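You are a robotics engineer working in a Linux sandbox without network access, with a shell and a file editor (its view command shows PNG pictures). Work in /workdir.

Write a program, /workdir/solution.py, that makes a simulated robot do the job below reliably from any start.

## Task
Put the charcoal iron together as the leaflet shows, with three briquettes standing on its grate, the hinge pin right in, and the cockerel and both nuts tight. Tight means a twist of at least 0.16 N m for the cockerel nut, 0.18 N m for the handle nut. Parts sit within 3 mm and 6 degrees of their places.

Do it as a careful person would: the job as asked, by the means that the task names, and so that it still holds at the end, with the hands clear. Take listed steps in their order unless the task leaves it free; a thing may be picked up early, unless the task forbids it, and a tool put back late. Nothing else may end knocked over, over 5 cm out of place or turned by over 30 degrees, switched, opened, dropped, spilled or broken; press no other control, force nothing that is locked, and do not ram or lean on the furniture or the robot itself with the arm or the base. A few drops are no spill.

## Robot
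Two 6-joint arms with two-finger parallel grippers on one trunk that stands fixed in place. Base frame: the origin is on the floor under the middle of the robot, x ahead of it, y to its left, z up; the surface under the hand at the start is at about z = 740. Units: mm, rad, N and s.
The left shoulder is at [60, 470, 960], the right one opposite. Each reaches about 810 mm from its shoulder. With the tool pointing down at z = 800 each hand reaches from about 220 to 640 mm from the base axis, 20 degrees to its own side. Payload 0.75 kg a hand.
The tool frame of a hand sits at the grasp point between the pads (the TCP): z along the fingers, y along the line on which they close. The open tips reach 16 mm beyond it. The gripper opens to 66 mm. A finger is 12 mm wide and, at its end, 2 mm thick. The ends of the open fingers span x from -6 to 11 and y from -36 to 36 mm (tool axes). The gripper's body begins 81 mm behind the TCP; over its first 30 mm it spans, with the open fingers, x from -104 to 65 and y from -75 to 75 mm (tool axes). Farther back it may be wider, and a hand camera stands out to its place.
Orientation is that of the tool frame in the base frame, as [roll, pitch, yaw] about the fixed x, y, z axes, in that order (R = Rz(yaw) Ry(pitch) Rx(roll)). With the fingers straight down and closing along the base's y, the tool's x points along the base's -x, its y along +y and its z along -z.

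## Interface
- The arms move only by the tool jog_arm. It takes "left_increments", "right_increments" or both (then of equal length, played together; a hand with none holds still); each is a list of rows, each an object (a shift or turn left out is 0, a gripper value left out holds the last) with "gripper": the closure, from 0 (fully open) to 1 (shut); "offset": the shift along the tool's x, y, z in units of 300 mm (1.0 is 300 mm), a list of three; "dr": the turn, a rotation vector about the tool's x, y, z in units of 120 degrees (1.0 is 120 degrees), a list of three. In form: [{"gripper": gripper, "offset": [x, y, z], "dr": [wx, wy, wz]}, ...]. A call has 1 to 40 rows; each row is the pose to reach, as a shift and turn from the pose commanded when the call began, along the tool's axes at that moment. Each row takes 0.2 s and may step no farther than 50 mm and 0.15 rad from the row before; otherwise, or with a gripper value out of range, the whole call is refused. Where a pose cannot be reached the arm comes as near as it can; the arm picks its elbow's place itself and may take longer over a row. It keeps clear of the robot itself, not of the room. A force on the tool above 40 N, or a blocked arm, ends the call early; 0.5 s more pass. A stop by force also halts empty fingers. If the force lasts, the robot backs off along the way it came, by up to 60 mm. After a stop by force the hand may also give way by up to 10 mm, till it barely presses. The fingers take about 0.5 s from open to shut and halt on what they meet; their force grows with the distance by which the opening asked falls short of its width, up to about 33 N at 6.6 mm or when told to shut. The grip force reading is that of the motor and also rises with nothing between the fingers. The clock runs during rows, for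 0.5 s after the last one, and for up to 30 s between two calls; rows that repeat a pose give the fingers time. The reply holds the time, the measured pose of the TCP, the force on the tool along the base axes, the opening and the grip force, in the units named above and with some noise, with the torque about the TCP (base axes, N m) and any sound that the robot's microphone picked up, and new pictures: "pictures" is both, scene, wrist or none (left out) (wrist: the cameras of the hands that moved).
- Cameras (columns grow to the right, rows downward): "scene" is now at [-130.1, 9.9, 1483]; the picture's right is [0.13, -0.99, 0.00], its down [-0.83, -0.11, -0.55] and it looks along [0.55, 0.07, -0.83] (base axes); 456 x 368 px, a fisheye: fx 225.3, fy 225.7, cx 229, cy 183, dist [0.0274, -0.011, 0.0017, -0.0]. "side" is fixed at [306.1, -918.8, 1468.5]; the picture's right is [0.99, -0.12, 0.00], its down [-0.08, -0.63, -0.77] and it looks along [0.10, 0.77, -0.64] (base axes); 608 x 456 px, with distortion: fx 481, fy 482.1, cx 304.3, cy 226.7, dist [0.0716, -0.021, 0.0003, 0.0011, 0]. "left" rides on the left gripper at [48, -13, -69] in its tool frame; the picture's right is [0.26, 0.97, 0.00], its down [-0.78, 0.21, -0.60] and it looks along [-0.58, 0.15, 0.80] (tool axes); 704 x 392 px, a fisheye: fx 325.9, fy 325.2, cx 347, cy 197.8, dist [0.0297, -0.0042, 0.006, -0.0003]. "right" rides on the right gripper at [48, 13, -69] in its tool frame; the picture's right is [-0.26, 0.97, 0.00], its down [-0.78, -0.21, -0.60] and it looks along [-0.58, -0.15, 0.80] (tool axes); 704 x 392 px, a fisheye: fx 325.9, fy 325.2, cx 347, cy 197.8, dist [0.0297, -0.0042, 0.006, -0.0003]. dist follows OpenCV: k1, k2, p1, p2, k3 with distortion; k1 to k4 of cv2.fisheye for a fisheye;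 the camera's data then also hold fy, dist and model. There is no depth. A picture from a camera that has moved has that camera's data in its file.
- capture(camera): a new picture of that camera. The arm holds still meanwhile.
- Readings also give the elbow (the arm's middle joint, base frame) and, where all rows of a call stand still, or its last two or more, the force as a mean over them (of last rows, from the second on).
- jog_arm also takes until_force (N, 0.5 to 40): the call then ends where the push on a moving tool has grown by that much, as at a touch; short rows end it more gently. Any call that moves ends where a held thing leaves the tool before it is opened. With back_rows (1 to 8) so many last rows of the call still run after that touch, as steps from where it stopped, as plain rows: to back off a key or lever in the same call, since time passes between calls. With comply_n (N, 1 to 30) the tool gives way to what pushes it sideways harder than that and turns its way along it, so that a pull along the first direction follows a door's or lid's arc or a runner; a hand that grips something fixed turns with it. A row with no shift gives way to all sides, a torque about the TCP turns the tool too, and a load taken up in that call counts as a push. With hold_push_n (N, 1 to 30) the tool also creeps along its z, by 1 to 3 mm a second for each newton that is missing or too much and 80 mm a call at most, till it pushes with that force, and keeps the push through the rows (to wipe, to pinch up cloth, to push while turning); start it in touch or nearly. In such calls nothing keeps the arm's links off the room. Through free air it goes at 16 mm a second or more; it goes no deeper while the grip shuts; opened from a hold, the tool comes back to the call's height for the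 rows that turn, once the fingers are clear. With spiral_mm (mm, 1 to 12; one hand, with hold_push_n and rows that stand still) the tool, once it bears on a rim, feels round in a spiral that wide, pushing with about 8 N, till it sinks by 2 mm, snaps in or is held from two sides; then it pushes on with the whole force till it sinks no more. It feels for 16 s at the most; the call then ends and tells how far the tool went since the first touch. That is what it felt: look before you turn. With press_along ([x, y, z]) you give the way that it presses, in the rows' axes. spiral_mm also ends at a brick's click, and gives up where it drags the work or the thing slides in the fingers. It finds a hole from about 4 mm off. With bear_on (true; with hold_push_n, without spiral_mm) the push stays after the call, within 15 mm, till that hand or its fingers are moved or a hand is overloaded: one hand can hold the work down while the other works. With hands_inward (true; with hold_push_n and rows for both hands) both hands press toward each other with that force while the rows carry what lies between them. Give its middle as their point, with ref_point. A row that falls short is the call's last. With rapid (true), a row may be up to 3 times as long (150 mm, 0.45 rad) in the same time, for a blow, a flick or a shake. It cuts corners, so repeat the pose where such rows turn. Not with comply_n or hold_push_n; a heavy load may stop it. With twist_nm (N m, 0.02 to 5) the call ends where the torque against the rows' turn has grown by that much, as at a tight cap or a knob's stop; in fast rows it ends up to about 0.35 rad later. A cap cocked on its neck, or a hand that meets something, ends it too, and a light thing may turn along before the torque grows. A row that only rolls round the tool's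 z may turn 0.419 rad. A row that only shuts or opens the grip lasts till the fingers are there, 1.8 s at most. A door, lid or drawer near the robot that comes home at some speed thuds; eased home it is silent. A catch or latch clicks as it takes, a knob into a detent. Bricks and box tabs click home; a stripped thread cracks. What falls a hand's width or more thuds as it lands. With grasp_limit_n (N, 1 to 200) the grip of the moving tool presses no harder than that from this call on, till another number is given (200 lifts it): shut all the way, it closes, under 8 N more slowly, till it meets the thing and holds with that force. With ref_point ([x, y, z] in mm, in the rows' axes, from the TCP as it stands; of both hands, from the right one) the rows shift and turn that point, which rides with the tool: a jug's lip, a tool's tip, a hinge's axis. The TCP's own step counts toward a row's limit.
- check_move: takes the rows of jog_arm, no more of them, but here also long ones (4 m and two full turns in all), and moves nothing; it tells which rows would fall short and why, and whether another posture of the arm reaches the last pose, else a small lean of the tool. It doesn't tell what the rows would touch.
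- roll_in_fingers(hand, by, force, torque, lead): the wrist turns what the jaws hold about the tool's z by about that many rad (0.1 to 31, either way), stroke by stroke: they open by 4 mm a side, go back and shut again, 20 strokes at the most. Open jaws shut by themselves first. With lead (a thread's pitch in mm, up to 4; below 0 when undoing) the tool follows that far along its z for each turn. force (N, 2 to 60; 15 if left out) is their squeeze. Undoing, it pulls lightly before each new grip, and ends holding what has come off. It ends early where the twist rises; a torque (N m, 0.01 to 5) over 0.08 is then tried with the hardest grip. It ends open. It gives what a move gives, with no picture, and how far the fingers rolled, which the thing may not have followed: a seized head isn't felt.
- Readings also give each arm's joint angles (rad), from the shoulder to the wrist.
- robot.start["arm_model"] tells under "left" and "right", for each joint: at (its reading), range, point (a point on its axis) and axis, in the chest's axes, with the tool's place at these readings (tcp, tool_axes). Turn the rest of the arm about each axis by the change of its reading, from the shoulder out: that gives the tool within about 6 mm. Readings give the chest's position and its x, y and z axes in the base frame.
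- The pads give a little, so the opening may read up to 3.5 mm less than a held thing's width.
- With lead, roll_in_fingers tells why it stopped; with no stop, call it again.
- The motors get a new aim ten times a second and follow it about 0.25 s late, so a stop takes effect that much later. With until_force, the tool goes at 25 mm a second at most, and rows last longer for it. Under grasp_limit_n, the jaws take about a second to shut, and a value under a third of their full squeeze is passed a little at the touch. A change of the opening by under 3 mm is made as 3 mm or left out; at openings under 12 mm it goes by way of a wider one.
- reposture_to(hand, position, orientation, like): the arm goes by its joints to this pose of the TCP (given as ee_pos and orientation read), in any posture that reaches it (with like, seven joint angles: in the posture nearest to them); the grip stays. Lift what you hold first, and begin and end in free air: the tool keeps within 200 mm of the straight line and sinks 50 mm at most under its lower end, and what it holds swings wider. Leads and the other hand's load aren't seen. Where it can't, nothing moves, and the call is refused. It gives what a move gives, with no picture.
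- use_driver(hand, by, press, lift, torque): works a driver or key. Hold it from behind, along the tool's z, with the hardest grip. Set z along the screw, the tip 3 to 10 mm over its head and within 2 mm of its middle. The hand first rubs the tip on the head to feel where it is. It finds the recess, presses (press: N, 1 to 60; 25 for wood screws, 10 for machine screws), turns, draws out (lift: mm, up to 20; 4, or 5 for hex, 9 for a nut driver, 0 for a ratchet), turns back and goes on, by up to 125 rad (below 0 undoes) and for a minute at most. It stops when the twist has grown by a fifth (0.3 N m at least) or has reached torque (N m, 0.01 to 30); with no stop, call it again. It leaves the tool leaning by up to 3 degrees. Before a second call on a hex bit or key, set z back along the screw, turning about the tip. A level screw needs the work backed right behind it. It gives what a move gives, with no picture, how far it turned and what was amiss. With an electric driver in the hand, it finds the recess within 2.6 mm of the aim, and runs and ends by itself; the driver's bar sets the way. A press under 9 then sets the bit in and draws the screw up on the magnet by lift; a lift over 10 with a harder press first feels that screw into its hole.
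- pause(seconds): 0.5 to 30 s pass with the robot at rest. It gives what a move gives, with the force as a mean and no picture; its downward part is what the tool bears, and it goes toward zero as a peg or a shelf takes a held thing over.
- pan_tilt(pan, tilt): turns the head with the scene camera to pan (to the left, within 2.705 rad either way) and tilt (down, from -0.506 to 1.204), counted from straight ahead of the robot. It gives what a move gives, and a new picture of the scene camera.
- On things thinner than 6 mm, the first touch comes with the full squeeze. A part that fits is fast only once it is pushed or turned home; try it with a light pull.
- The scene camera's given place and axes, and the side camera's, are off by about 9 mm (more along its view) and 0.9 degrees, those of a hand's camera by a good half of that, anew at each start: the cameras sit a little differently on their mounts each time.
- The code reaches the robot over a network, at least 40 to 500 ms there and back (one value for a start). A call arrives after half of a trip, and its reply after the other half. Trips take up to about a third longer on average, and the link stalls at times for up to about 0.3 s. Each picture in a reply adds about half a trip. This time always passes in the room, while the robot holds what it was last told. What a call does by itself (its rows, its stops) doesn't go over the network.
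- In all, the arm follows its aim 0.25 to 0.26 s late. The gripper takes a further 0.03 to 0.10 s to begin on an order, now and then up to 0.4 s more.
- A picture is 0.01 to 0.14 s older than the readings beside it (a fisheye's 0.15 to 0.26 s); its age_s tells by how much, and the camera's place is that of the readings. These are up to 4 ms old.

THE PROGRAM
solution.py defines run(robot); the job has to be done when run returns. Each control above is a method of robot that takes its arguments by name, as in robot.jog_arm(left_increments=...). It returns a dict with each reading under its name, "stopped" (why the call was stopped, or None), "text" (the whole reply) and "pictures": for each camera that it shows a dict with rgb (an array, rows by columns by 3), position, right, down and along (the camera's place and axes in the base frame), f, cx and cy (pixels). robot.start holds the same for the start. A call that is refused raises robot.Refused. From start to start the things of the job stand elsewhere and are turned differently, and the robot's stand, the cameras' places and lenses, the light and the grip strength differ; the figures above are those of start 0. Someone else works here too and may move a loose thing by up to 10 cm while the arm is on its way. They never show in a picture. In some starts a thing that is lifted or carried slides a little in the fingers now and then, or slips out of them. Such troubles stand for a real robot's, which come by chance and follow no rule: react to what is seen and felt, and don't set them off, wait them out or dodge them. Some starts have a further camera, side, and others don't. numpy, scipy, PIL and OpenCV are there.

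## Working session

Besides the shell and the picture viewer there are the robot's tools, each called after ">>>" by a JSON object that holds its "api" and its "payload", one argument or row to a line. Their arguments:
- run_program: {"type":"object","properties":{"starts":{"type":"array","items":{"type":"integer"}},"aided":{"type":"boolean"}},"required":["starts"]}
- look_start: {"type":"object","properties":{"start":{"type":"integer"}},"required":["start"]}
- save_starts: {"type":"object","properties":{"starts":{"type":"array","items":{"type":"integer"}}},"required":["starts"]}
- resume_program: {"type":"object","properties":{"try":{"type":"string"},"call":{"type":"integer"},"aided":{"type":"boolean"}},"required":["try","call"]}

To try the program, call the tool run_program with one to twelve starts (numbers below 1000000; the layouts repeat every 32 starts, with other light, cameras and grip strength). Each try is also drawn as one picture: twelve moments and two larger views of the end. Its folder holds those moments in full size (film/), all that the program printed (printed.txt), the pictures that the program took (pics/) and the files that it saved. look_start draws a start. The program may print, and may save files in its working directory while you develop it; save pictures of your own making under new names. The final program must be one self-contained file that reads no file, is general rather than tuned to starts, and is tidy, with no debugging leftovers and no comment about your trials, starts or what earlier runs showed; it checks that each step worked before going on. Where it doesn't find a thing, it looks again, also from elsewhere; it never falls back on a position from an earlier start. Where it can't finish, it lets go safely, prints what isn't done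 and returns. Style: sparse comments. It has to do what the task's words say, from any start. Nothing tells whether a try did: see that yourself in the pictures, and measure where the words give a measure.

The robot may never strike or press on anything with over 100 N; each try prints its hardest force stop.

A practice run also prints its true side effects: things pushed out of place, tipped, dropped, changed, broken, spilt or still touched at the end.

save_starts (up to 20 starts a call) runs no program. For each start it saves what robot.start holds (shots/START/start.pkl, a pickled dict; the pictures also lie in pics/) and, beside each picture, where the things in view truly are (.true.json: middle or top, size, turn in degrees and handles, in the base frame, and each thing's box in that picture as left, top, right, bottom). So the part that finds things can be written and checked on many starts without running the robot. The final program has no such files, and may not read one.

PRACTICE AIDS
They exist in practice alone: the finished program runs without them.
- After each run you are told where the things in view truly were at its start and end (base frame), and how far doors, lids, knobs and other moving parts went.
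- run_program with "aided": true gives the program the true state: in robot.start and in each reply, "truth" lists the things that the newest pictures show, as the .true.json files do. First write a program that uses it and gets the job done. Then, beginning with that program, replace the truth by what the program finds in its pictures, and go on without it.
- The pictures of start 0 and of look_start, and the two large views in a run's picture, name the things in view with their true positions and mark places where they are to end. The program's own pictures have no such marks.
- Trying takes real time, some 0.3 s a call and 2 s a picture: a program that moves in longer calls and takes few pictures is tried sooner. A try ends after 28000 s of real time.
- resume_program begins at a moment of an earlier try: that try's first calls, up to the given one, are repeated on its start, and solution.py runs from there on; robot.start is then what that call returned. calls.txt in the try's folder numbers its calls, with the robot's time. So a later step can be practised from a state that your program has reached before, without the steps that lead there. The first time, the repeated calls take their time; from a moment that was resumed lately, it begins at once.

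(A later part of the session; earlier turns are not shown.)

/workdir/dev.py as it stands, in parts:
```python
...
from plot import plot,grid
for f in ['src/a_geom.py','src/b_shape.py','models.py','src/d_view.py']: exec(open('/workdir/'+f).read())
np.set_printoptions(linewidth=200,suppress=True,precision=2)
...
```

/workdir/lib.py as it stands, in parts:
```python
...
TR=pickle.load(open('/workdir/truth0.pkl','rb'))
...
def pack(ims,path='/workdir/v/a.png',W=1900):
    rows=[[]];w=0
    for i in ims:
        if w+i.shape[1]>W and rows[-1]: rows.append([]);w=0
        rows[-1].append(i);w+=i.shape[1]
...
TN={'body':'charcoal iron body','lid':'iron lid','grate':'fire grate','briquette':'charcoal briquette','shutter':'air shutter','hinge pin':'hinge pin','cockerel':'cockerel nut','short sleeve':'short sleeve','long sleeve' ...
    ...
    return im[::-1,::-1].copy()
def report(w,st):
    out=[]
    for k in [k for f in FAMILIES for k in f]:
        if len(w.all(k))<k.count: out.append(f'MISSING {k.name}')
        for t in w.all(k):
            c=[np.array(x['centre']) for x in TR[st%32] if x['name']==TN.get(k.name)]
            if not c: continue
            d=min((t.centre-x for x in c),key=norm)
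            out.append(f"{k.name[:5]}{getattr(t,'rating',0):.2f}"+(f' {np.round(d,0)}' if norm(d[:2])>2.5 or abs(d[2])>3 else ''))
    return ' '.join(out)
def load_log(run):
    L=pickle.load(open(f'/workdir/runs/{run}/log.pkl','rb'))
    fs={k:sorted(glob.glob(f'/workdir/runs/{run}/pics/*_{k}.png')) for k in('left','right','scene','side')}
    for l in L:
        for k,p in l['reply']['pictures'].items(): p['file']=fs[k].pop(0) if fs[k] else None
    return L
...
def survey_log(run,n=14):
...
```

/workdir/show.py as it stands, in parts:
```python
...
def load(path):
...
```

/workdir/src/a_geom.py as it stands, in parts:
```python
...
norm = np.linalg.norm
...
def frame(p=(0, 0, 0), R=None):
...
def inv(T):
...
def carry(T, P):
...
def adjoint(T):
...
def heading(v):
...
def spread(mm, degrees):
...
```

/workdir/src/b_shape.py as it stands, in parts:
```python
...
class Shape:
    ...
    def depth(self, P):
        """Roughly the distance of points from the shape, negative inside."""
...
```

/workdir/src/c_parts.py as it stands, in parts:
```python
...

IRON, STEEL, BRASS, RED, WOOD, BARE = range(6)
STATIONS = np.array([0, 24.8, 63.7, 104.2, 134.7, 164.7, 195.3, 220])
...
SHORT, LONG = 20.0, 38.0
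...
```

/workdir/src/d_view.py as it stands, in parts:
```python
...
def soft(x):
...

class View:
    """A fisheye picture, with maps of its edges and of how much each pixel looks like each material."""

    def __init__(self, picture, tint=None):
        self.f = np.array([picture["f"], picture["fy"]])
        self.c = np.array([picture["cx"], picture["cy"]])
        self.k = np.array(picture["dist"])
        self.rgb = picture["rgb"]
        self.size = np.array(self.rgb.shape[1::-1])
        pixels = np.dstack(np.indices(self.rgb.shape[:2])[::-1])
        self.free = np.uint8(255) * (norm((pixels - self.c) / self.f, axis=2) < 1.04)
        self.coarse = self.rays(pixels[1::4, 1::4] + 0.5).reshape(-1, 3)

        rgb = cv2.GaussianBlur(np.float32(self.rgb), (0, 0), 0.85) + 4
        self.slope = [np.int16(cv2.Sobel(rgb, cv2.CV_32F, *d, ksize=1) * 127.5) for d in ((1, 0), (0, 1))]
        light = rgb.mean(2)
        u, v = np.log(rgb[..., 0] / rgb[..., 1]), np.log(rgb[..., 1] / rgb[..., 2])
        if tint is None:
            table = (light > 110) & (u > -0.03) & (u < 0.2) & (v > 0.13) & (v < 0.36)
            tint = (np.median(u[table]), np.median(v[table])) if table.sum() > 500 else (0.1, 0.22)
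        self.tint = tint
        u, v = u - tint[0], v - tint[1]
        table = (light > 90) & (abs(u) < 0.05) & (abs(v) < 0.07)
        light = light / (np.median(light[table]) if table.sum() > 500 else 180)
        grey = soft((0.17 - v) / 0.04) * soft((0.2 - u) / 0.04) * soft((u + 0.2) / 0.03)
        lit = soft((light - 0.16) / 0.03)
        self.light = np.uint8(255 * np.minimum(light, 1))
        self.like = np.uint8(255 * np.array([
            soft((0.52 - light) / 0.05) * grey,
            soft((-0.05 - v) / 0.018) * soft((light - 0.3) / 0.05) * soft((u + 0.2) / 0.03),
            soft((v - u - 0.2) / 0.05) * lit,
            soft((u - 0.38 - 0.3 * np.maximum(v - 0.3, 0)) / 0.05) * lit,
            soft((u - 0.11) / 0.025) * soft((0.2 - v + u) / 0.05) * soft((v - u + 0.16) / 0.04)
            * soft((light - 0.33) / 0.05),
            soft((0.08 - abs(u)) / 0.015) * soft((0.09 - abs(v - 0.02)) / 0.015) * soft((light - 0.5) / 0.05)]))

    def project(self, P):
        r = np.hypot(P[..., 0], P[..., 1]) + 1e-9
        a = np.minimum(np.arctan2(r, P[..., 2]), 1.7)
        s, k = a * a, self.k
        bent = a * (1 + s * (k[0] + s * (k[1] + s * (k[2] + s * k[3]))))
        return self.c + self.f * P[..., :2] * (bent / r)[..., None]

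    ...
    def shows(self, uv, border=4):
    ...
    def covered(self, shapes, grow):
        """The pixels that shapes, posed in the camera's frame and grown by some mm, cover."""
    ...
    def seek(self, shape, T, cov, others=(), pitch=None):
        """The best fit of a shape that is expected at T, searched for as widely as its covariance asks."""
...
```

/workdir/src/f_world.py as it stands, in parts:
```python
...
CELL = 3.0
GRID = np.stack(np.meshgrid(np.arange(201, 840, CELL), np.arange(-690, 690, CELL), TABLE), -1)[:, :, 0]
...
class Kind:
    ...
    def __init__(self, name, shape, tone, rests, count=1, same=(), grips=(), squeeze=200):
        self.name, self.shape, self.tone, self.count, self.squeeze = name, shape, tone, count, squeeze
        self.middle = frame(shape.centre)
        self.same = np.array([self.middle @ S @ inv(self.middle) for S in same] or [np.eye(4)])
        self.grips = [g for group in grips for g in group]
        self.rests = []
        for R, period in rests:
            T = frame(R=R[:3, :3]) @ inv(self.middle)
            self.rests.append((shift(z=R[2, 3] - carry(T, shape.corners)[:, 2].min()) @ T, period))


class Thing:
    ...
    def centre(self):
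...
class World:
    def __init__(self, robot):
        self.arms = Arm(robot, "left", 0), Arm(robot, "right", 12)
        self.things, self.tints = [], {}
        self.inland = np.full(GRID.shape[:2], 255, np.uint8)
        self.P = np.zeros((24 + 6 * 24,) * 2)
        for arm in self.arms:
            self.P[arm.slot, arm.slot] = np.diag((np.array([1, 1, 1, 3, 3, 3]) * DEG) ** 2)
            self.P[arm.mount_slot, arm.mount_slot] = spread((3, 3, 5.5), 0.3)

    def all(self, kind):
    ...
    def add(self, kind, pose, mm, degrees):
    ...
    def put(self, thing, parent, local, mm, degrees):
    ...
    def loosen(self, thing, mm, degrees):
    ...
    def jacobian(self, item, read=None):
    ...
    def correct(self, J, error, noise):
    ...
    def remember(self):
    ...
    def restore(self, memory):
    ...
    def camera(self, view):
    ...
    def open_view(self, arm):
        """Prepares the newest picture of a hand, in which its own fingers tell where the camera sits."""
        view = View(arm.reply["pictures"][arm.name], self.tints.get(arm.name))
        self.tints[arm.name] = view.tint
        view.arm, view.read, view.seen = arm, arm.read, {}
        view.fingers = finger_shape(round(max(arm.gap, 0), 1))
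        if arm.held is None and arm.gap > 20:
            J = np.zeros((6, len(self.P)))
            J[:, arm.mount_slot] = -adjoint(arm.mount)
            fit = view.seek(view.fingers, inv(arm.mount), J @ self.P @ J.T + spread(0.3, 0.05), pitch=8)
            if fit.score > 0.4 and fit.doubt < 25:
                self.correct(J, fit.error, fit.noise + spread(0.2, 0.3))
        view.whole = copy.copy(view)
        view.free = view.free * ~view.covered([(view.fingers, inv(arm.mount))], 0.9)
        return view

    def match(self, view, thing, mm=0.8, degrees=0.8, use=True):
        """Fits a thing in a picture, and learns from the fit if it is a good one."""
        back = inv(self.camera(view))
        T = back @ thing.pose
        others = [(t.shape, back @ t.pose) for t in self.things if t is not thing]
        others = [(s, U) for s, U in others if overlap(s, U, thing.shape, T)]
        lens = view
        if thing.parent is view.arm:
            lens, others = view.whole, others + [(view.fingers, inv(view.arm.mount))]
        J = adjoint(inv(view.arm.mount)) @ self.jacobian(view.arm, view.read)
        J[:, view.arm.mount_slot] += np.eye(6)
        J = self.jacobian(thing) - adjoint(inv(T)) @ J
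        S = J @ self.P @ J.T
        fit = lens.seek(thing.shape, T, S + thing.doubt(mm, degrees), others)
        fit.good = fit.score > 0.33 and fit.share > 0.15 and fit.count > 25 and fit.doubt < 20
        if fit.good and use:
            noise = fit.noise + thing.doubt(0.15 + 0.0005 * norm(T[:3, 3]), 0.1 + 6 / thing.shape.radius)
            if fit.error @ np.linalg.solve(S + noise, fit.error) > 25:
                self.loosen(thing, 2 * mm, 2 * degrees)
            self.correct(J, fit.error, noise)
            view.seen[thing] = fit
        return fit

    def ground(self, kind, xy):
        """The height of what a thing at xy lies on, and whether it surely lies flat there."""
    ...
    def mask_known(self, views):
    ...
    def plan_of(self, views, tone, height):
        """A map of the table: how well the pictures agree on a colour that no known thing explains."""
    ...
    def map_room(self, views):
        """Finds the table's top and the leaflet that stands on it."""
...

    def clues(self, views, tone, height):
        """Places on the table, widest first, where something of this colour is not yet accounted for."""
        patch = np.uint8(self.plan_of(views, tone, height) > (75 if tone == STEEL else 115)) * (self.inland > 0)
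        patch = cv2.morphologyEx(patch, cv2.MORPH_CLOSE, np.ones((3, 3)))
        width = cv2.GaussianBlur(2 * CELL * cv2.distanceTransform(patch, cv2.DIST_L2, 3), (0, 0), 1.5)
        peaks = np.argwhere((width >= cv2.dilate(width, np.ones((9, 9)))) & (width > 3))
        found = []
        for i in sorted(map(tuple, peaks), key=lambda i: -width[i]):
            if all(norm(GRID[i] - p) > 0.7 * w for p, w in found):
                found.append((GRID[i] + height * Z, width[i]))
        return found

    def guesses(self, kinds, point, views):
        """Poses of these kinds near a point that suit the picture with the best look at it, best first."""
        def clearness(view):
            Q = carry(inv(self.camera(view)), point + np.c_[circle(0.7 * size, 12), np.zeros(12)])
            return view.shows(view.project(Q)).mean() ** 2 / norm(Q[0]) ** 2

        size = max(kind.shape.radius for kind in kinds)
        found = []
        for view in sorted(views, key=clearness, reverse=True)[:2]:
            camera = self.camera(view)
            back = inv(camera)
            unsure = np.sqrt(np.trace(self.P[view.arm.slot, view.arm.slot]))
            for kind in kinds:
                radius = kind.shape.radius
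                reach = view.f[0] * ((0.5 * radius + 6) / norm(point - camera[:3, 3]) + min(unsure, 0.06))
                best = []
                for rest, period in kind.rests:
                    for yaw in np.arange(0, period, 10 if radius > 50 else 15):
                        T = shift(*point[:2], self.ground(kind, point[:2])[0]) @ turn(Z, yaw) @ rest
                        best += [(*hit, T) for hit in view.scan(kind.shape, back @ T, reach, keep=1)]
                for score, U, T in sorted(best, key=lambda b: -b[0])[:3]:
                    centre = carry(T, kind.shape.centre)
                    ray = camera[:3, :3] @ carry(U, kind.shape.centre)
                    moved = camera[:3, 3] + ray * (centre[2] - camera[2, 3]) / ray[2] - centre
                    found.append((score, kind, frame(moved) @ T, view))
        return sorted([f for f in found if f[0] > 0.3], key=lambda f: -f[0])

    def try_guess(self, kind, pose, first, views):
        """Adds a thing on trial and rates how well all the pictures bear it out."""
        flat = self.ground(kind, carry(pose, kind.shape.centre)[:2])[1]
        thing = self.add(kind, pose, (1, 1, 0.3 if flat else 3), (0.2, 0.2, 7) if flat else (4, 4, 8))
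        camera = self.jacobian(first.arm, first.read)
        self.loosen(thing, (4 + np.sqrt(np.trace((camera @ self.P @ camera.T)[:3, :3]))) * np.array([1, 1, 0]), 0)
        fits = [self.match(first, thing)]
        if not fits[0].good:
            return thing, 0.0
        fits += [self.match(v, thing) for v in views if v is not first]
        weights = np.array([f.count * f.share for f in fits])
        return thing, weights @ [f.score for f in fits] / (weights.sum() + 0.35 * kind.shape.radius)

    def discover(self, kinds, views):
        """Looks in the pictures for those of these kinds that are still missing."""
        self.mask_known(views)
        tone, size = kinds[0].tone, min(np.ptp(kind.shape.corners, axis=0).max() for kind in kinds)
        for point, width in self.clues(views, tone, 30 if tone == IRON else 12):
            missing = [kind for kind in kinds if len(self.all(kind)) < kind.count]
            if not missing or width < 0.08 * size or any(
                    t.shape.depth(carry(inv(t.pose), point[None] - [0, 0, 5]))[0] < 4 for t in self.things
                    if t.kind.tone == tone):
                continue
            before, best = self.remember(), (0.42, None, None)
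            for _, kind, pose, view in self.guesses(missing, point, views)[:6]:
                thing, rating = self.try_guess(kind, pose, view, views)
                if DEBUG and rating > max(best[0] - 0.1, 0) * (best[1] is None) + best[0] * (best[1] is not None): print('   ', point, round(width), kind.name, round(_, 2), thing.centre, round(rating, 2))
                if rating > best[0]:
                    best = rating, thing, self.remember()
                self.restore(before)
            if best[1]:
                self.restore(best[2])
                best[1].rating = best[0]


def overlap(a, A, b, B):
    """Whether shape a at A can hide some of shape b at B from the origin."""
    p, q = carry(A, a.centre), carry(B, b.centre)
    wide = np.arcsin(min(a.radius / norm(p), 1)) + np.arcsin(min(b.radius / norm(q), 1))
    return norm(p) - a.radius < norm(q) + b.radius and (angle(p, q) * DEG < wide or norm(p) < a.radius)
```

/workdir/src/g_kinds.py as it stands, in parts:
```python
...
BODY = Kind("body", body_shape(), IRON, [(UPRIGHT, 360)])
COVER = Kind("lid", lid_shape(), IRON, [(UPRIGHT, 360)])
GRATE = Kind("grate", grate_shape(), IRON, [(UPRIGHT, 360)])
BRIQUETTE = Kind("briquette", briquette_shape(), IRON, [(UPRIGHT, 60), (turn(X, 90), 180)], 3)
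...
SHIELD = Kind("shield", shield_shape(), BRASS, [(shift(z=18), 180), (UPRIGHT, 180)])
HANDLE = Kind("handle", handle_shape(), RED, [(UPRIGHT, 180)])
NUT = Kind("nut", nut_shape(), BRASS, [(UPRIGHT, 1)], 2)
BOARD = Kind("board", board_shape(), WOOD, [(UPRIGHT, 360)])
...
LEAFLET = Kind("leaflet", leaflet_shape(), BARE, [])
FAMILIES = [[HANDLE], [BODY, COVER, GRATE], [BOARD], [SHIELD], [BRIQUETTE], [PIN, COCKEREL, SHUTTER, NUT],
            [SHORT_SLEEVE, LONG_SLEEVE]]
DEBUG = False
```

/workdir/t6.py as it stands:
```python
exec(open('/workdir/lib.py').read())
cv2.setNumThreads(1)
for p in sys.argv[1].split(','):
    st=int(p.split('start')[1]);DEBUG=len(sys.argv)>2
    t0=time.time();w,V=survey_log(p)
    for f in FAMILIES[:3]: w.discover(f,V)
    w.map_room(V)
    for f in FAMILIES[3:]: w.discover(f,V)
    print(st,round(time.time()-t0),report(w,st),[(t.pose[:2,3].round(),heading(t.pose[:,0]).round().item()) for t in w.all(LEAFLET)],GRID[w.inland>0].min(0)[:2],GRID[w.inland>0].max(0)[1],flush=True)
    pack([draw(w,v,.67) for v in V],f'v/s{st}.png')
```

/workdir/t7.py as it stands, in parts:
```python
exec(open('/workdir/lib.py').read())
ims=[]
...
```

View /workdir/v/a.png

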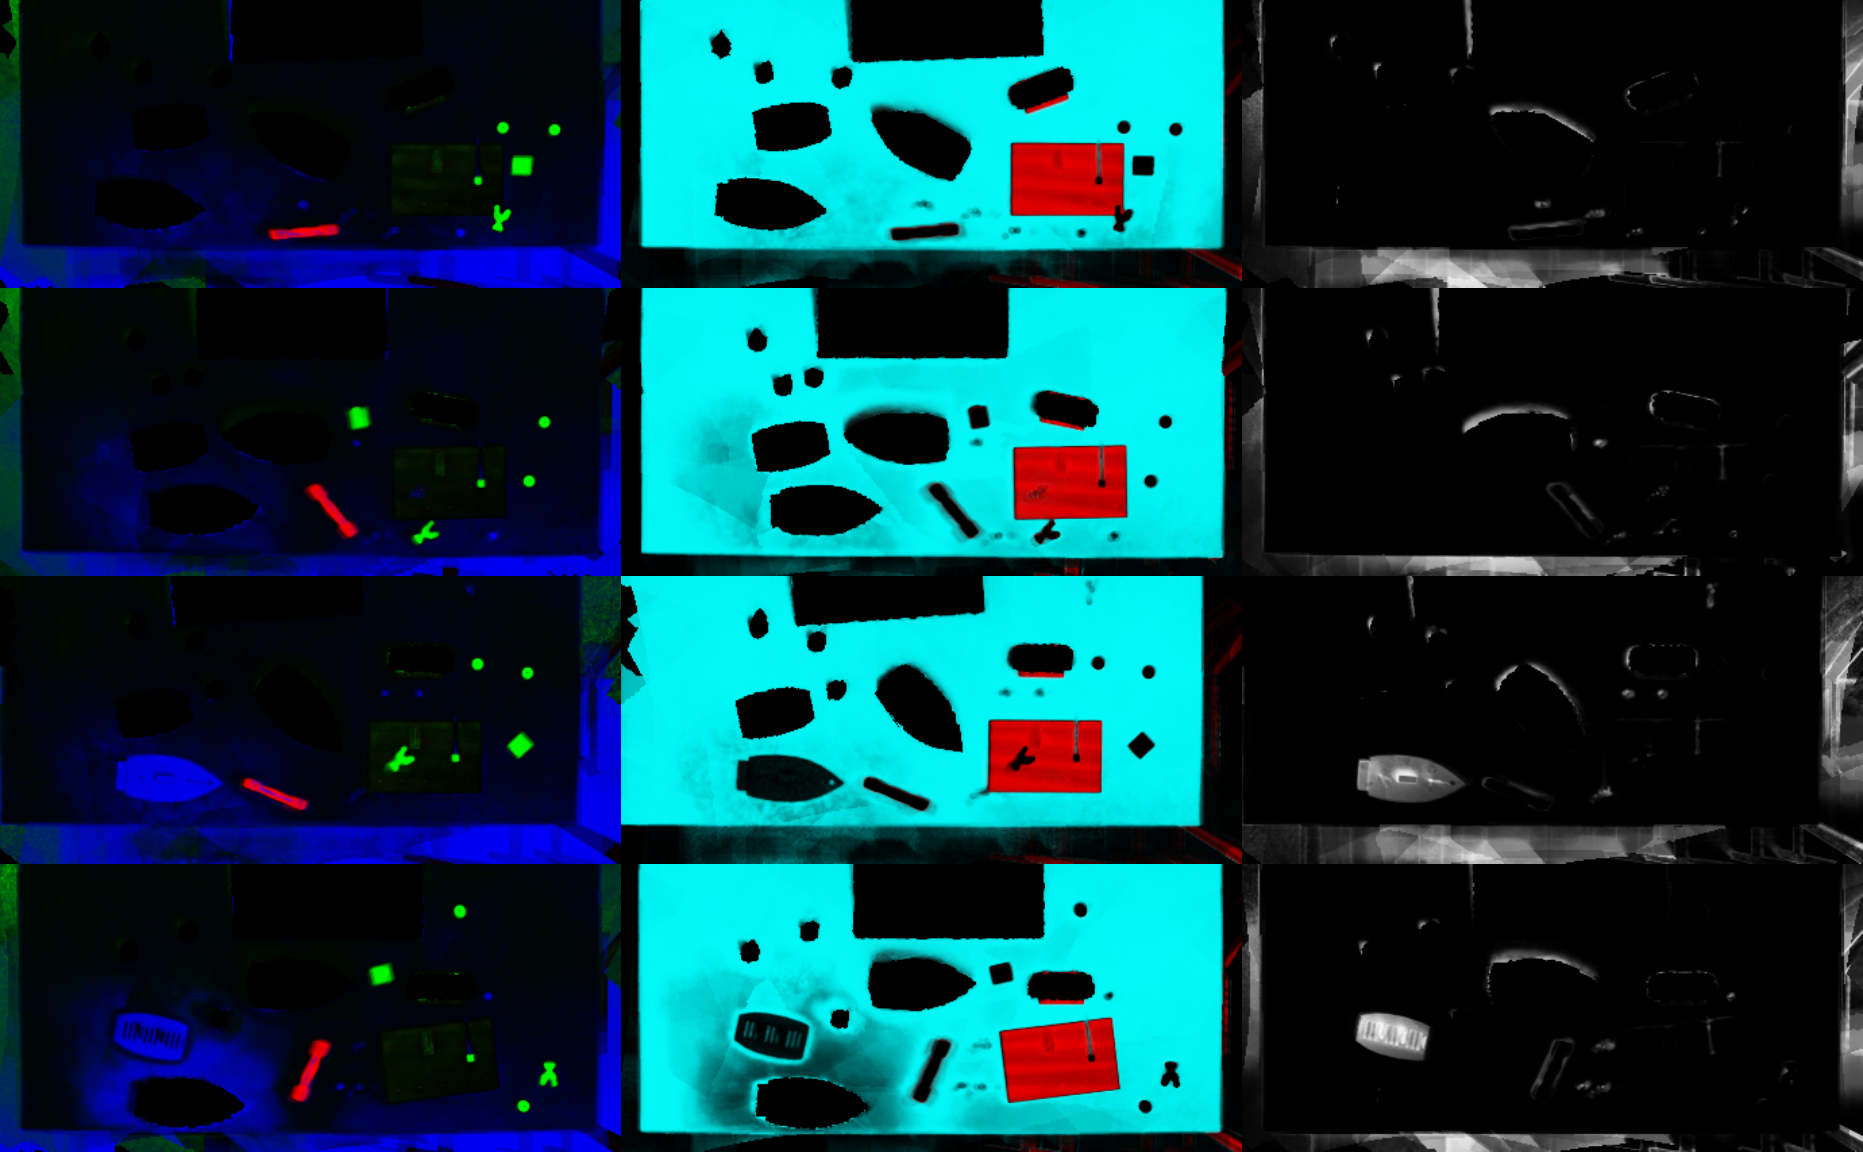

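```bash
cd /workdir; cat > t8.py <<'E'
exec(open('/workdir/lib.py').read())
ims=[]
for p in sys.argv[1].split(','):
    st=int(p.split('start')[1])
    w,V=survey_log(p)
    for f in FAMILIES[1:5]: w.discover(f,V)
    b=w.all(BODY)[0];off=b.centre-[x['centre'] for x in TR[st] if 'body' in x['name']][0]
    for x in TR[st]:
        if 'sleeve' in x['name'] or 'pin' in x['name'] or 'lid' in x['name']:
            c=[]
            for v in V:
                Q=carry(inv(w.camera(v)),x['centre']+off*[1,1,0]);uv=v.project(Q)
                if v.shows(uv,30): c.append((norm(Q),v,uv))
            for d,v,uv in sorted(c,key=lambda c:c[0])[:2]:
                R=30 if 'sleeve' in x['name'] else 80
                im=cv2.getRectSubPix(v.rgb,(2*R,2*R),tuple(map(float,uv)))[::-1,::-1,::-1]
                im=cv2.resize(im,(156,156),interpolation=cv2.INTER_CUBIC);cv2.putText(im,'%d'%d,(2,12),0,.4,(0,0,0));ims.append(im)
pack(ims)
E
OMP_NUM_THREADS=1 python t8.py 012_start12,012_start1,012_start6,012_start9,012_start15,012_start27
```

```text
(no output)
```

View /workdir/v/a.png

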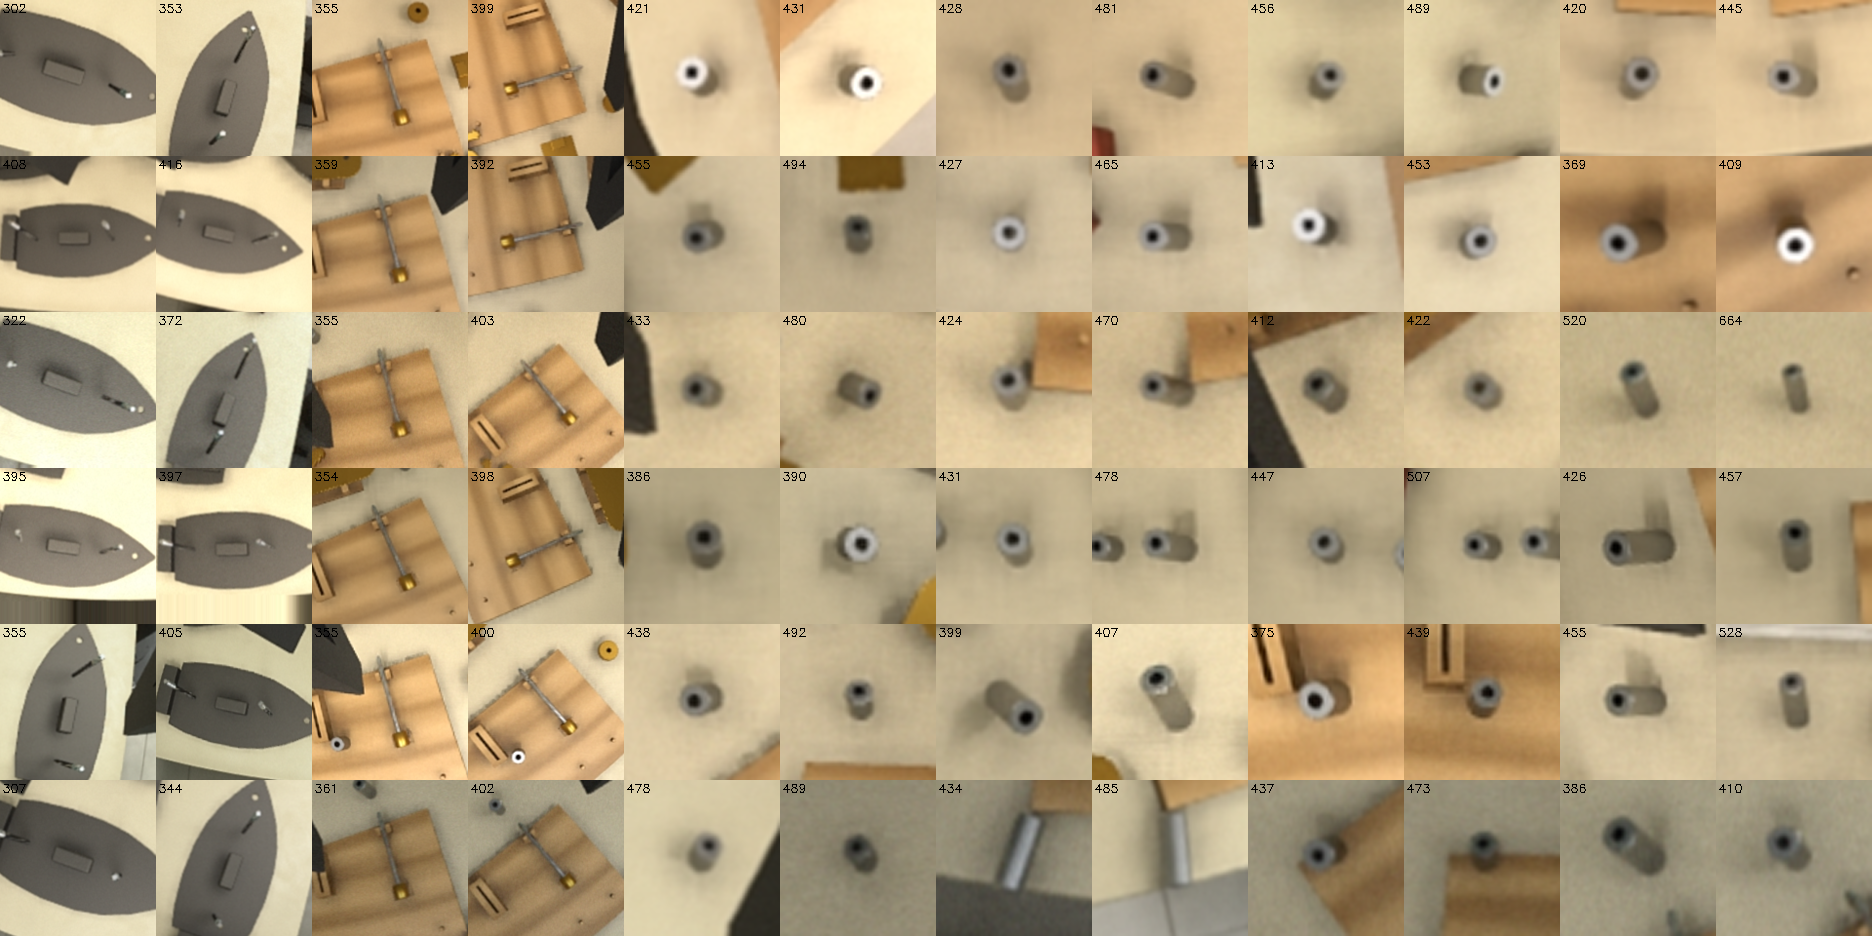

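```bash
cd /workdir; python - <<'E'
s=open('src/d_view.py').read()
a=s.index("        light = rgb.mean(2)\n");b=s.index("    def project(self")
s=s[:a]+'''        light = rgb.mean(2)
        u, v = np.log(rgb[..., 0] / rgb[..., 1]), np.log(rgb[..., 1] / rgb[..., 2])
        if tint is None:
            table = (light > 110) & (u > -0.03) & (u < 0.2) & (v > 0.13) & (v < 0.36)
            tint = (np.median(u[table]), np.median(v[table])) if table.sum() > 500 else (0.1, 0.22)
        self.tint = tint
        u, v = u - tint[0], v - tint[1]
        table = (light > 80) & (abs(u) < 0.06) & (abs(v + 0.02) < 0.08)
        light = light / (np.median(light[table]) if table.sum() > 500 else 180)
        table &= light > 0.7
        u, v = u - backdrop(u, table, 0), v - backdrop(v, table, 0)
        wood = soft((u - 0.11) / 0.025) * soft((0.2 - v + u) / 0.05) * soft((v - u + 0.16) / 0.04)
        light = light / backdrop(light, table | ((wood > 0.5) & (light > 0.6)), 1)
        lit = soft((light - 0.16) / 0.03)
        brass, red = soft((v - u - 0.2) / 0.05), soft((u - 0.38 - 0.3 * np.maximum(v - 0.3, 0)) / 0.05)
        self.light = np.uint8(255 * np.minimum(light, 1))
        self.like = np.uint8(255 * np.array([
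            soft((0.66 - light) / 0.05) * soft((0.17 - v) / 0.04) * soft((0.2 - u) / 0.04) * soft((u + 0.2) / 0.03),
            np.maximum(soft((-0.07 - v) / 0.018), soft((0.72 - light) / 0.04) * (1 - brass) * (1 - red)),
            brass * lit, red * lit, wood * soft((light - 0.33) / 0.05),
            soft((0.08 - abs(u)) / 0.015) * soft((0.09 - abs(v - 0.02)) / 0.015) * soft((light - 0.5) / 0.05)]))

'''+s[b:]
s=s.replace('''class View:''','''def backdrop(image, mask, default):
    """The smooth level of an image where the mask is set, spread over the rest."""
    pair = cv2.resize(np.float32(np.dstack([image * mask, mask])), None, fx=0.125, fy=0.125, interpolation=cv2.INTER_AREA)
    pair = cv2.GaussianBlur(pair, (0, 0), 3) + 0.1 * cv2.GaussianBlur(pair, (0, 0), 10)
    return cv2.resize((pair[..., 0] + 0.002 * default) / (pair[..., 1] + 0.002), image.shape[::-1])


class View:''')
open('src/d_view.py','w').write(s)

s=open('src/f_world.py').read()
s=s.replace('''        self.rests = []
        for R, period in rests:
            T = frame(R=R[:3, :3]) @ inv(self.middle)
''','''        self.rests = []
        coloured = shape.edges[shape.tone == tone, :2].reshape(-1, 3)
        for R, period in rests:
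            T = frame(R=R[:3, :3]) @ frame(-(coloured.min(0) + coloured.max(0)) / 2)
''')
a=s.index("    def clues(self");b=s.index("    def guesses(")
s=s[:a]+'''    def clues(self, views, tone, size):
        """Places on the table, likeliest first, where something of this colour is not yet accounted for."""
        height = 25 if tone == IRON else 13
        like = np.float32(self.plan_of(views, tone, height)) / 255 * (self.inland > 2 * CELL)
        like = cv2.GaussianBlur(like, (0, 0), size / 4 / CELL) - cv2.GaussianBlur(like, (0, 0), size / CELL)
        peaks = np.argwhere((like >= cv2.dilate(like, np.ones((int(size / CELL) | 1,) * 2))) & (like > 0.12))
        return [GRID[i] + height * Z for i in sorted(map(tuple, peaks), key=lambda i: -like[i])]

'''+s[b:]
a=s.index("    def discover(self");b=s.index("def overlap")
s=s[:a]+'''    def discover(self, kinds, views, enough):
        """Looks in the pictures for those of these kinds that are still missing, and adds what rates enough."""
        def missing():
            return [kind for kind in kinds if len(self.all(kind)) < kind.count]

        if not missing():
            return
        self.mask_known(views)
        tone, size = kinds[0].tone, min(np.ptp(kind.shape.corners, axis=0)[:2].min() for kind in missing())
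        for point in self.clues(views, tone, size)[:3 + 3 * len(kinds)]:
            if not missing() or any(t.shape.depth(carry(inv(t.pose), [point - 12 * Z]))[0] < 6
                                    for t in self.things if t.kind.tone == tone):
                continue
            before, best = self.remember(), (enough, None, None)
            for _, kind, pose, view in self.guesses(missing(), point, views)[:6]:
                thing, rating = self.try_guess(kind, pose, view, views)
                if DEBUG and rating > max(best[0] - 0.2, 0) * (best[1] is None) + best[0] * (best[1] is not None): print('   ', point, kind.name, round(_, 2), thing.centre, round(rating, 2))
                if rating > best[0]:
                    best = rating, thing, self.remember()
                self.restore(before)
            if best[1]:
                self.restore(best[2])
                best[1].rating = best[0]


'''+s[b:]
open('src/f_world.py','w').write(s)
s=open('src/g_kinds.py').read()
s=s.replace("FAMILIES = [[HANDLE], [BODY, COVER, GRATE], [BOARD], [SHIELD], [BRIQUETTE],","FAMILIES = [[BODY, COVER, GRATE], [BOARD], [SHIELD], [BRIQUETTE], [HANDLE],")
open('src/g_kinds.py','w').write(s)
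s=open('t6.py').read()
s=s.replace('''    for f in FAMILIES[:3]: w.discover(f,V)
    w.map_room(V)
    for f in FAMILIES[3:]: w.discover(f,V)
''','''    for f in FAMILIES[:2]: w.discover(f,V,.45)
    w.map_room(V)
    for e in .5,.42:
        for f in FAMILIES: w.discover(f,V,e)
''').replace(",[(t.pose[:2,3].round(),heading(t.pose[:,0]).round().item()) for t in w.all(LEAFLET)],GRID[w.inland>0].min(0)[:2],GRID[w.inland>0].max(0)[1]","")
open('t6.py','w').write(s)
s=open('lib.py').read()
a=s.index('def report');b=s.index('def load_log')
s=s[:a]+'''def report(w,st):
    out=[];A=[];B=[]
    near=lambda t:min((np.array(x['centre']) for x in TR[st%32] if x['name']==TN.get(t.kind.name)),key=lambda c:norm(c-t.centre))
    ts=[t for t in w.things if t.kind.name in TN]
    D=np.array([t.centre-near(t) for t in ts]);C=np.array([np.r_[t.centre[:2]-[450,0],300] for t in ts])/300;ok=norm(D,axis=1)<18
    M=np.linalg.lstsq(C[ok],D[ok],rcond=None)[0];R=D-C@M
    for k in [k for f in FAMILIES for k in f]:
        if len(w.all(k))<k.count: out.append(f'MISSING {k.name}')
        for t in w.all(k):
            if t in ts:
                d=R[ts.index(t)]
                out.append(f"{k.name[:3]}{100*getattr(t,'rating',0):.0f}"+(f' {np.round(d,0)}' if norm(d)>2.5 and not(k is NUT and norm(d)>30) else ''))
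    return ' '.join(out)+f' off {M[2].round()}'
'''+s[b:]
open('lib.py','w').write(s)
E
cat > all6.sh <<'E'
export OMP_NUM_THREADS=1 OPENBLAS_NUM_THREADS=1
(python t6.py 012_start1,012_start2,012_start4,012_start5,012_start6,012_start8 > /tmp/a.txt &  python t6.py 012_start9,012_start12,012_start15,012_start18,012_start23,012_start27 > /tmp/b.txt; wait); cat /tmp/a.txt /tmp/b.txt
E
bash all6.sh
```

```text
1 21 bod52 lid73 gra59 shi67 bri73 bri73 bri73 han63 hin49 coc58 shu69 nut72 nut69 sho71 sho64 lon60 lon63 off [ 7. -4.  0.]
2 22 bod52 lid75 gra60 shi70 bri78 bri73 bri74 han61 hin46 coc55 shu67 nut72 nut79 sho61 sho45 lon69 lon64 off [-3.  1. -0.]
4 20 bod52 lid77 gra63 shi71 bri80 bri77 bri77 han60 hin45 coc51 shu69 nut75 nut71 sho67 sho64 lon67 lon56 off [-2.  3. -0.]
5 42 MISSING body lid71 [ 2.  2. -1.] gra65 shi64 [-1.  3. -1.] bri82 [2. 1. 0.] bri66 bri59 [-2. -4.  0.] han42 [-3. -3. -0.] hin49 coc45 [-1.  4. -1.] shu60 nut75 nut68 sho65 [ 2. -2. -0.] sho47 lon65 [ 1. -3. -0.] lon45 [-1.  5. -0.] off [-10.  -1.  -0.]
6 22 bod55 lid77 gra60 shi70 bri75 bri76 bri78 han63 hin46 coc53 shu75 nut77 nut79 sho68 sho69 lon78 lon65 off [-2. -4.  0.]
8 18 bod63 lid75 gra62 shi71 bri83 bri81 bri80 han60 hin52 coc62 shu74 nut74 nut77 sho72 sho62 lon76 lon53 [ 69. 197. -11.] off [1. 3. 0.]
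9 21 bod53 lid62 gra60 shi73 bri77 bri73 bri78 han67 hin50 coc65 shu72 nut73 nut80 sho69 sho71 lon77 lon71 off [ 4.  1. -0.]
12 18 bod56 lid77 gra59 shi73 bri81 bri79 bri77 han63 hin51 coc60 shu76 nut75 nut74 sho68 sho72 lon72 lon75 off [ 1. -2. -0.]
15 17 bod60 lid77 gra63 shi73 bri82 bri82 bri82 han63 hin50 coc56 shu72 nut78 nut71 sho68 sho64 [72. 28.  0.] lon52 [123. 424. -11.] lon79 off [ 0.  1. -0.]
18 29 bod53 lid62 gra60 shi74 bri68 bri69 bri66 han69 hin51 coc57 shu58 [-1.  1. -6.] nut73 nut78 sho69 sho66 lon55 lon57 off [ 3. -2. -1.]
23 19 bod58 lid75 gra63 shi71 bri80 bri74 bri78 han65 hin53 coc60 shu62 nut80 nut78 sho68 sho67 lon69 lon72 off [ 2. -5. -0.]
27 22 bod54 lid78 gra60 shi70 bri81 bri78 bri78 han58 hin48 coc52 shu65 nut74 nut78 sho64 sho64 lon73 lon56 off [ 5.  6. -0.]
```

```bash
cd /workdir; export OMP_NUM_THREADS=1; (python t6.py 012_start5 d | head -14| cut -c1-150) & python t6.py 012_start8,012_start15 d | grep sleeve | cut -c1-150; wait; python - <<'E'
import pickle
TR=pickle.load(open('truth0.pkl','rb'))
for s in 5,8,15: print([(x['name'][:5],x['centre']) for x in TR[s] if 'sleeve' in x['name'] or 'body' in x['name']])
E
```

```text
    [630. 390. 753.] short sleeve 0.52 [627.22 389.85 750.  ] 0.33
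    [486. -63. 753.] short sleeve 0.9 [485.94 -63.8  750.09] 0.71
    [486. -63. 753.] short sleeve 0.79 [485.82 -63.97 750.05] 0.72
    [522.  -9. 753.] long sleeve 0.83 [520.86 -10.06 759.06] 0.76
    [600. 198. 753.] long sleeve 0.61 [587.51 188.23 747.98] 0.53
    [ 507. -198.  753.] short sleeve 0.75 [ 506.25 -197.64  747.99] 0.61
    [ 507. -198.  753.] short sleeve 0.74 [ 506.93 -197.61  748.01] 0.62
    [ 516. -102.  753.] short sleeve 0.81 [ 516.14 -103.32  750.08] 0.68
    [ 516. -102.  753.] short sleeve 0.78 [ 516.03 -103.31  750.07] 0.68
    [723. 354. 753.] long sleeve 0.56 [704.78 348.36 747.99] 0.47
    [723. 354. 753.] long sleeve 0.55 [709.18 349.99 748.01] 0.52
    [ 624. -315.  753.] long sleeve 0.87 [ 624.83 -313.53  758.97] 0.79
    [ 624. -315.  753.] long sleeve 0.75 [ 624.83 -313.6   758.97] 0.79
    [588. -75. 753.] short sleeve 0.77 [590.38 -74.35 748.1 ] 0.35
    [588. -75. 753.] short sleeve 0.75 [588.01 -74.34 750.14] 0.64
    [492. 291. 765.] grate 0.96 [461.88 257.82 768.1 ] 0.59
    [492. 291. 765.] grate 0.81 [463.83 254.93 767.97] 0.64
    [492. 291. 765.] grate 0.75 [464.37 255.29 767.97] 0.65
    [330. 396. 765.] lid 0.76 [301.74 336.52 791.27] 0.71
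    [588.   6. 765.] body 0.68 [516.44  24.23 787.39] 0.27
    [588.   6. 765.] body 0.61 [515.91  24.21 787.38] 0.28
    [588.   6. 765.] body 0.57 [517.38  12.9  787.42] 0.3
    [588.   6. 765.] body 0.56 [516.32  11.88 787.43] 0.31
    [510.  -9. 765.] body 0.84 [515.68  11.5  787.43] 0.31
    [510.  -9. 765.] body 0.63 [516.42  11.89 787.44] 0.3
    [ 393. -234.  753.] board 0.75 [ 393.82 -238.8   751.86] 0.29
    [ 393. -234.  753.] board 0.74 [ 381.35 -246.06  751.76] 0.54
    [561.  24. 765.] body 0.73 [514.08  10.05 787.57] 0.36
    [561.  24. 765.] body 0.71 [512.03   7.71 787.42] 0.35
[('charc', [527.0, 16.0, 787.0]), ('short', [445.0, -424.0, 750.0]), ('long ', [510.0, -97.0, 759.0]), ('short', [266.0, -262.0, 750.0]), ('long ', [408.0, -411.0, 759.0])]
[('charc', [390.0, 232.0, 787.0]), ('short', [484.0, -67.0, 750.0]), ('long ', [519.0, -14.0, 759.0]), ('short', [504.0, -201.0, 747.0]), ('long ', [447.0, -237.0, 767.0])]
[('charc', [482.0, 94.0, 787.0]), ('short', [515.0, -104.0, 750.0]), ('long ', [623.0, -315.0, 759.0]), ('short', [404.0, -201.0, 758.0]), ('long ', [587.0, -76.0, 759.0])]
```

```bash
cd /workdir; python - <<'E'
s=open('src/d_view.py').read()
s=s.replace('''* soft((light - 0.5) / 0.05)]))
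''','''* soft((light - 0.5) / 0.05),
            soft((0.62 - light / cv2.morphologyEx(light, cv2.MORPH_CLOSE, np.ones((9, 9)))) / 0.06)]))
''')
open('src/d_view.py','w').write(s)
s=open('src/c_parts.py').read()
s=s.replace("IRON, STEEL, BRASS, RED, WOOD, BARE = range(6)","IRON, STEEL, BRASS, RED, WOOD, BARE, BORE = range(7)")
open('src/c_parts.py','w').write(s)
s=open('src/f_world.py').read()
s=s.replace('''        like = np.float32(self.plan_of(views, tone, height)) / 255 * (self.inland > 2 * CELL)
        like = cv2.GaussianBlur(like, (0, 0), size / 4 / CELL) - cv2.GaussianBlur(like, (0, 0), size / CELL)
''','''        like = np.float32(self.plan_of(views, tone, height)) / 255
        like = np.where(self.inland > 2 * CELL, like, cv2.blur(like * (self.inland > 2 * CELL), (5, 5)))
        like = cv2.GaussianBlur(like, (0, 0), size / 4 / CELL) - cv2.GaussianBlur(like, (0, 0), size / CELL)
        if tone == STEEL:
            like += np.max([self.plan_of(views, BORE, z + board) for z in (SHORT, LONG) for board in (0, 8)], 0) / 255 \\
                * (self.inland > 0)
''')
a=s.index("    def try_guess(self");b=s.index("def overlap")
s=s[:a]+'''    def try_guess(self, kind, pose, first, views):
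        """Adds a thing on trial and rates how well all the pictures bear it out."""
        flat = self.ground(kind, carry(pose, kind.shape.centre)[:2])[1]
        thing = self.add(kind, pose, (1, 1, 0.3 if flat else 3), (0.2, 0.2, 7) if flat else (4, 4, 8))
        camera = self.jacobian(first.arm, first.read)
        self.loosen(thing, (4 + np.sqrt(np.trace((camera @ self.P @ camera.T)[:3, :3]))) * np.array([1, 1, 0]), 0)
        fits = [self.match(first, thing)]
        thing.rating = 0.0
        if fits[0].good:
            rest = sorted(views, key=lambda v: (v.arm is not first.arm, norm(self.camera(v)[:3, 3] - thing.centre)))
            fits += [self.match(v, thing) for v in rest if v is not first]
            weights = np.array([f.count * f.share for f in fits])
            thing.rating = weights @ [f.score for f in fits] / (weights.sum() + 0.35 * kind.shape.radius)
        return thing

    def discover(self, kinds, views):
        """Looks in the pictures for those of these kinds that are still missing."""
        def missing():
            return [kind for kind in kinds if len(self.all(kind)) < kind.count]

        def taken(point):
            return any(t.shape.depth(carry(inv(t.pose), [point - 12 * Z]))[0] < 6 for t in self.things if t.kind.tone == tone)

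        if not missing():
            return
        self.mask_known(views)
        tone, size = kinds[0].tone, min(np.ptp(kind.shape.corners, axis=0)[:2].min() for kind in missing())
        likely = []
        for point in self.clues(views, tone, size)[:4 + 3 * len(kinds)]:
            if not missing() or taken(point):
                continue
            before, trials = self.remember(), []
            for _, kind, pose, view in self.guesses(missing(), point, views)[:6]:
                trials.append((self.try_guess(kind, pose, view, views).rating, kind, pose, view, point))
                self.restore(before)
            best = max(trials, key=lambda trial: trial[0], default=[0])
            if DEBUG and trials: print('   ', point, best[1].name, round(best[0], 2))
            if best[0] > 0.6:
                self.try_guess(*best[1:4], views)
            elif best[0] > 0.42:
                likely.append(best)
        for _, kind, pose, view, point in sorted(likely, key=lambda trial: -trial[0]):
            before = self.remember()
            if kind in missing() and not taken(point) and self.try_guess(kind, pose, view, views).rating < 0.4:
                self.restore(before)

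    def recalibrate(self, views):
        """Weighs the pictures anew from the present estimate, which undoes the errors of the first rough steps."""
        self.forget_calibration()
        for thing in self.things:
            if thing.kind is not LEAFLET:
                flat = self.ground(thing.kind, thing.centre[:2])[1]
                self.put(thing, None, thing.pose, (15, 15, 0.3 if flat else 3), (0.2, 0.2, 5) if flat else (4, 4, 5))
        for view in views:
            self.match_fingers(view)
        for thing in sorted(self.things, key=lambda t: -t.shape.radius):
            for view in views if thing.kind is not LEAFLET else ():
                self.match(view, thing)


'''+s[b:]
s=s.replace('''        self.P = np.zeros((24 + 6 * 24,) * 2)
        for arm''','''        self.forget_calibration()

    def forget_calibration(self):
        self.P = np.zeros((24 + 6 * 24,) * 2)
        for arm''')
s=s.replace('''        if arm.held is None and arm.gap > 20:
            J = np.zeros((6, len(self.P)))
            J[:, arm.mount_slot] = -adjoint(arm.mount)
            fit = view.seek(view.fingers, inv(arm.mount), J @ self.P @ J.T + spread(0.3, 0.05), pitch=8)
            if fit.score > 0.4 and fit.doubt < 25:
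                self.correct(J, fit.error, fit.noise + spread(0.2, 0.3))
        view.whole = copy.copy(view)
        view.free = view.free * ~view.covered([(view.fingers, inv(arm.mount))], 0.9)
        return view
''','''        view.whole = copy.copy(view)
        if arm.held is None and arm.gap > 20:
            self.match_fingers(view)
        view.free = view.free * ~view.covered([(view.fingers, inv(arm.mount))], 0.9)
        return view

    def match_fingers(self, view):
        arm, J = view.arm, np.zeros((6, len(self.P)))
        J[:, arm.mount_slot] = -adjoint(arm.mount)
        fit = view.whole.seek(view.fingers, inv(arm.mount), J @ self.P @ J.T + spread(0.3, 0.05), pitch=8)
        if fit.score > 0.4 and fit.doubt < 25:
            self.correct(J, fit.error, fit.noise + spread(0.2, 0.3))
''')
s=s.replace('''        fit.good = fit.score > 0.33 and fit.share > 0.15 and fit.count > 25 and fit.doubt < 20
''','''        loose = np.sqrt(np.trace(S[:3, :3])) > 12
        fit.good = fit.score > 0.33 + 0.1 * loose and fit.share > 0.15 + 0.3 * loose and fit.count > 25 and fit.doubt < 20
''')
open('src/f_world.py','w').write(s)
s=open('t6.py').read()
s=s.replace('''    for f in FAMILIES[:2]: w.discover(f,V,.45)
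    w.map_room(V)
    for e in .5,.42:
        for f in FAMILIES: w.discover(f,V,e)
''','''    for f in FAMILIES[:2]: w.discover(f,V)
    w.map_room(V)
    for e in range(2):
        for f in FAMILIES: w.discover(f,V)
    print('   ',report(w,st))
    w.recalibrate(V)
''')
open('t6.py','w').write(s)
E
bash all6.sh
```

```text
    bod51 lid73 gra60 shi67 bri74 bri73 bri74 han63 hin49 coc57 shu68 nut72 nut69 sho71 sho64 lon63 lon60 off [ 7. -4.  0.]
1 34 bod51 lid73 gra60 shi67 bri74 bri73 bri74 han63 hin49 coc57 shu68 nut72 nut69 sho71 sho64 lon63 lon60 off [ 7. -4.  0.]
    bod52 lid75 gra60 shi70 bri78 bri73 bri75 han61 hin45 coc55 shu67 nut72 nut79 sho60 sho46 lon69 lon64 off [-3.  1. -0.]
2 33 bod52 lid75 gra60 shi70 bri78 bri73 bri75 han61 hin45 coc55 shu67 nut72 nut79 sho60 sho46 lon69 lon64 off [-3.  1. -0.]
    bod52 lid77 gra62 shi71 bri80 bri77 bri77 han60 hin44 coc52 shu69 nut75 nut71 sho67 sho65 lon67 lon55 off [-1.  3. -0.]
4 31 bod52 lid77 gra62 shi71 bri80 bri77 bri77 han60 hin44 coc52 shu69 nut75 nut71 sho67 sho65 lon67 lon55 off [-2.  3. -0.]
    bod55 [-1.  2. -0.] lid71 gra63 shi65 bri82 bri66 bri59 han56 hin50 coc52 shu69 nut73 nut71 sho66 sho60 lon65 lon51 off [-9.  1.  0.]
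5 40 bod55 lid71 gra63 shi65 bri82 bri66 bri59 han56 hin50 coc52 shu69 nut73 nut71 sho66 sho60 lon65 lon51 off [-8.  0. -0.]
    bod54 lid77 gra60 shi70 bri76 bri76 bri78 han63 hin46 coc54 shu75 nut77 nut79 sho69 sho67 lon77 lon65 off [-2. -4. -0.]
6 40 bod54 lid77 gra60 shi70 bri76 bri76 bri78 han63 hin46 coc54 shu75 nut77 nut79 sho69 sho67 lon77 lon65 off [-2. -4. -0.]
    bod64 lid75 gra62 shi72 bri83 bri81 bri80 han61 hin52 coc62 shu74 nut74 nut77 MISSING short sleeve sho72 lon77 lon51 off [1. 4. 0.]
8 27 bod64 lid75 gra62 shi72 bri83 bri81 bri80 han61 hin52 coc62 shu74 nut74 nut77 MISSING short sleeve sho72 lon77 lon51 off [ 1.  4. -0.]
    bod53 lid63 gra60 shi73 bri76 bri73 bri78 han67 hin50 coc65 shu72 nut73 nut79 sho69 sho71 lon77 lon70 off [ 4.  1. -0.]
9 26 bod53 lid63 gra60 shi73 bri76 bri73 bri78 han67 hin50 [-0. -2. -3.] coc65 shu72 nut73 nut79 sho69 sho71 lon77 lon70 off [ 4.  1. -0.]
    bod56 lid78 gra63 shi74 bri81 bri79 bri77 han63 hin51 coc58 shu76 nut75 nut74 sho68 sho72 lon72 lon75 off [ 1. -2. -0.]
12 33 bod56 lid78 gra63 shi74 bri81 bri79 bri77 han63 hin51 coc58 shu76 nut75 nut74 sho68 sho72 lon72 lon75 off [ 1. -2. -0.]
    bod61 lid77 gra63 shi73 bri82 bri82 bri82 han63 hin50 coc57 shu72 nut78 nut71 sho68 sho63 lon80 lon74 off [0. 1. 0.]
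15 23 bod61 lid77 gra63 shi73 bri82 bri82 bri82 han63 hin50 [-0. -2. -4.] coc57 shu72 nut78 nut71 sho68 sho63 lon80 lon74 off [ 0.  1. -0.]
    bod57 lid66 gra60 shi74 bri66 bri70 bri65 han69 hin51 coc57 shu72 nut74 nut78 sho69 sho67 lon58 lon56 off [ 3. -2. -0.]
18 33 bod57 lid66 gra60 shi74 bri66 bri70 bri65 han69 hin51 coc57 shu72 nut74 nut78 sho69 sho67 lon58 lon56 off [ 3. -3. -0.]
    bod58 lid75 gra62 shi72 bri80 bri73 bri78 han65 hin53 coc60 shu63 nut80 nut77 sho69 sho67 lon72 lon69 off [ 2. -6. -0.]
23 29 bod58 lid75 gra62 shi72 bri80 bri73 bri78 han65 hin53 coc60 shu63 nut80 nut77 sho69 sho67 lon72 lon69 off [ 2. -6. -0.]
    bod53 lid78 gra60 shi70 bri81 bri78 bri77 han57 hin48 coc51 shu64 nut74 nut79 sho63 sho64 lon74 lon56 off [ 5.  6. -0.]
27 35 bod53 lid78 gra60 shi70 bri81 bri78 bri77 han57 hin48 coc51 shu64 nut74 nut79 sho63 sho64 lon74 lon56 off [4. 6. 0.]
```

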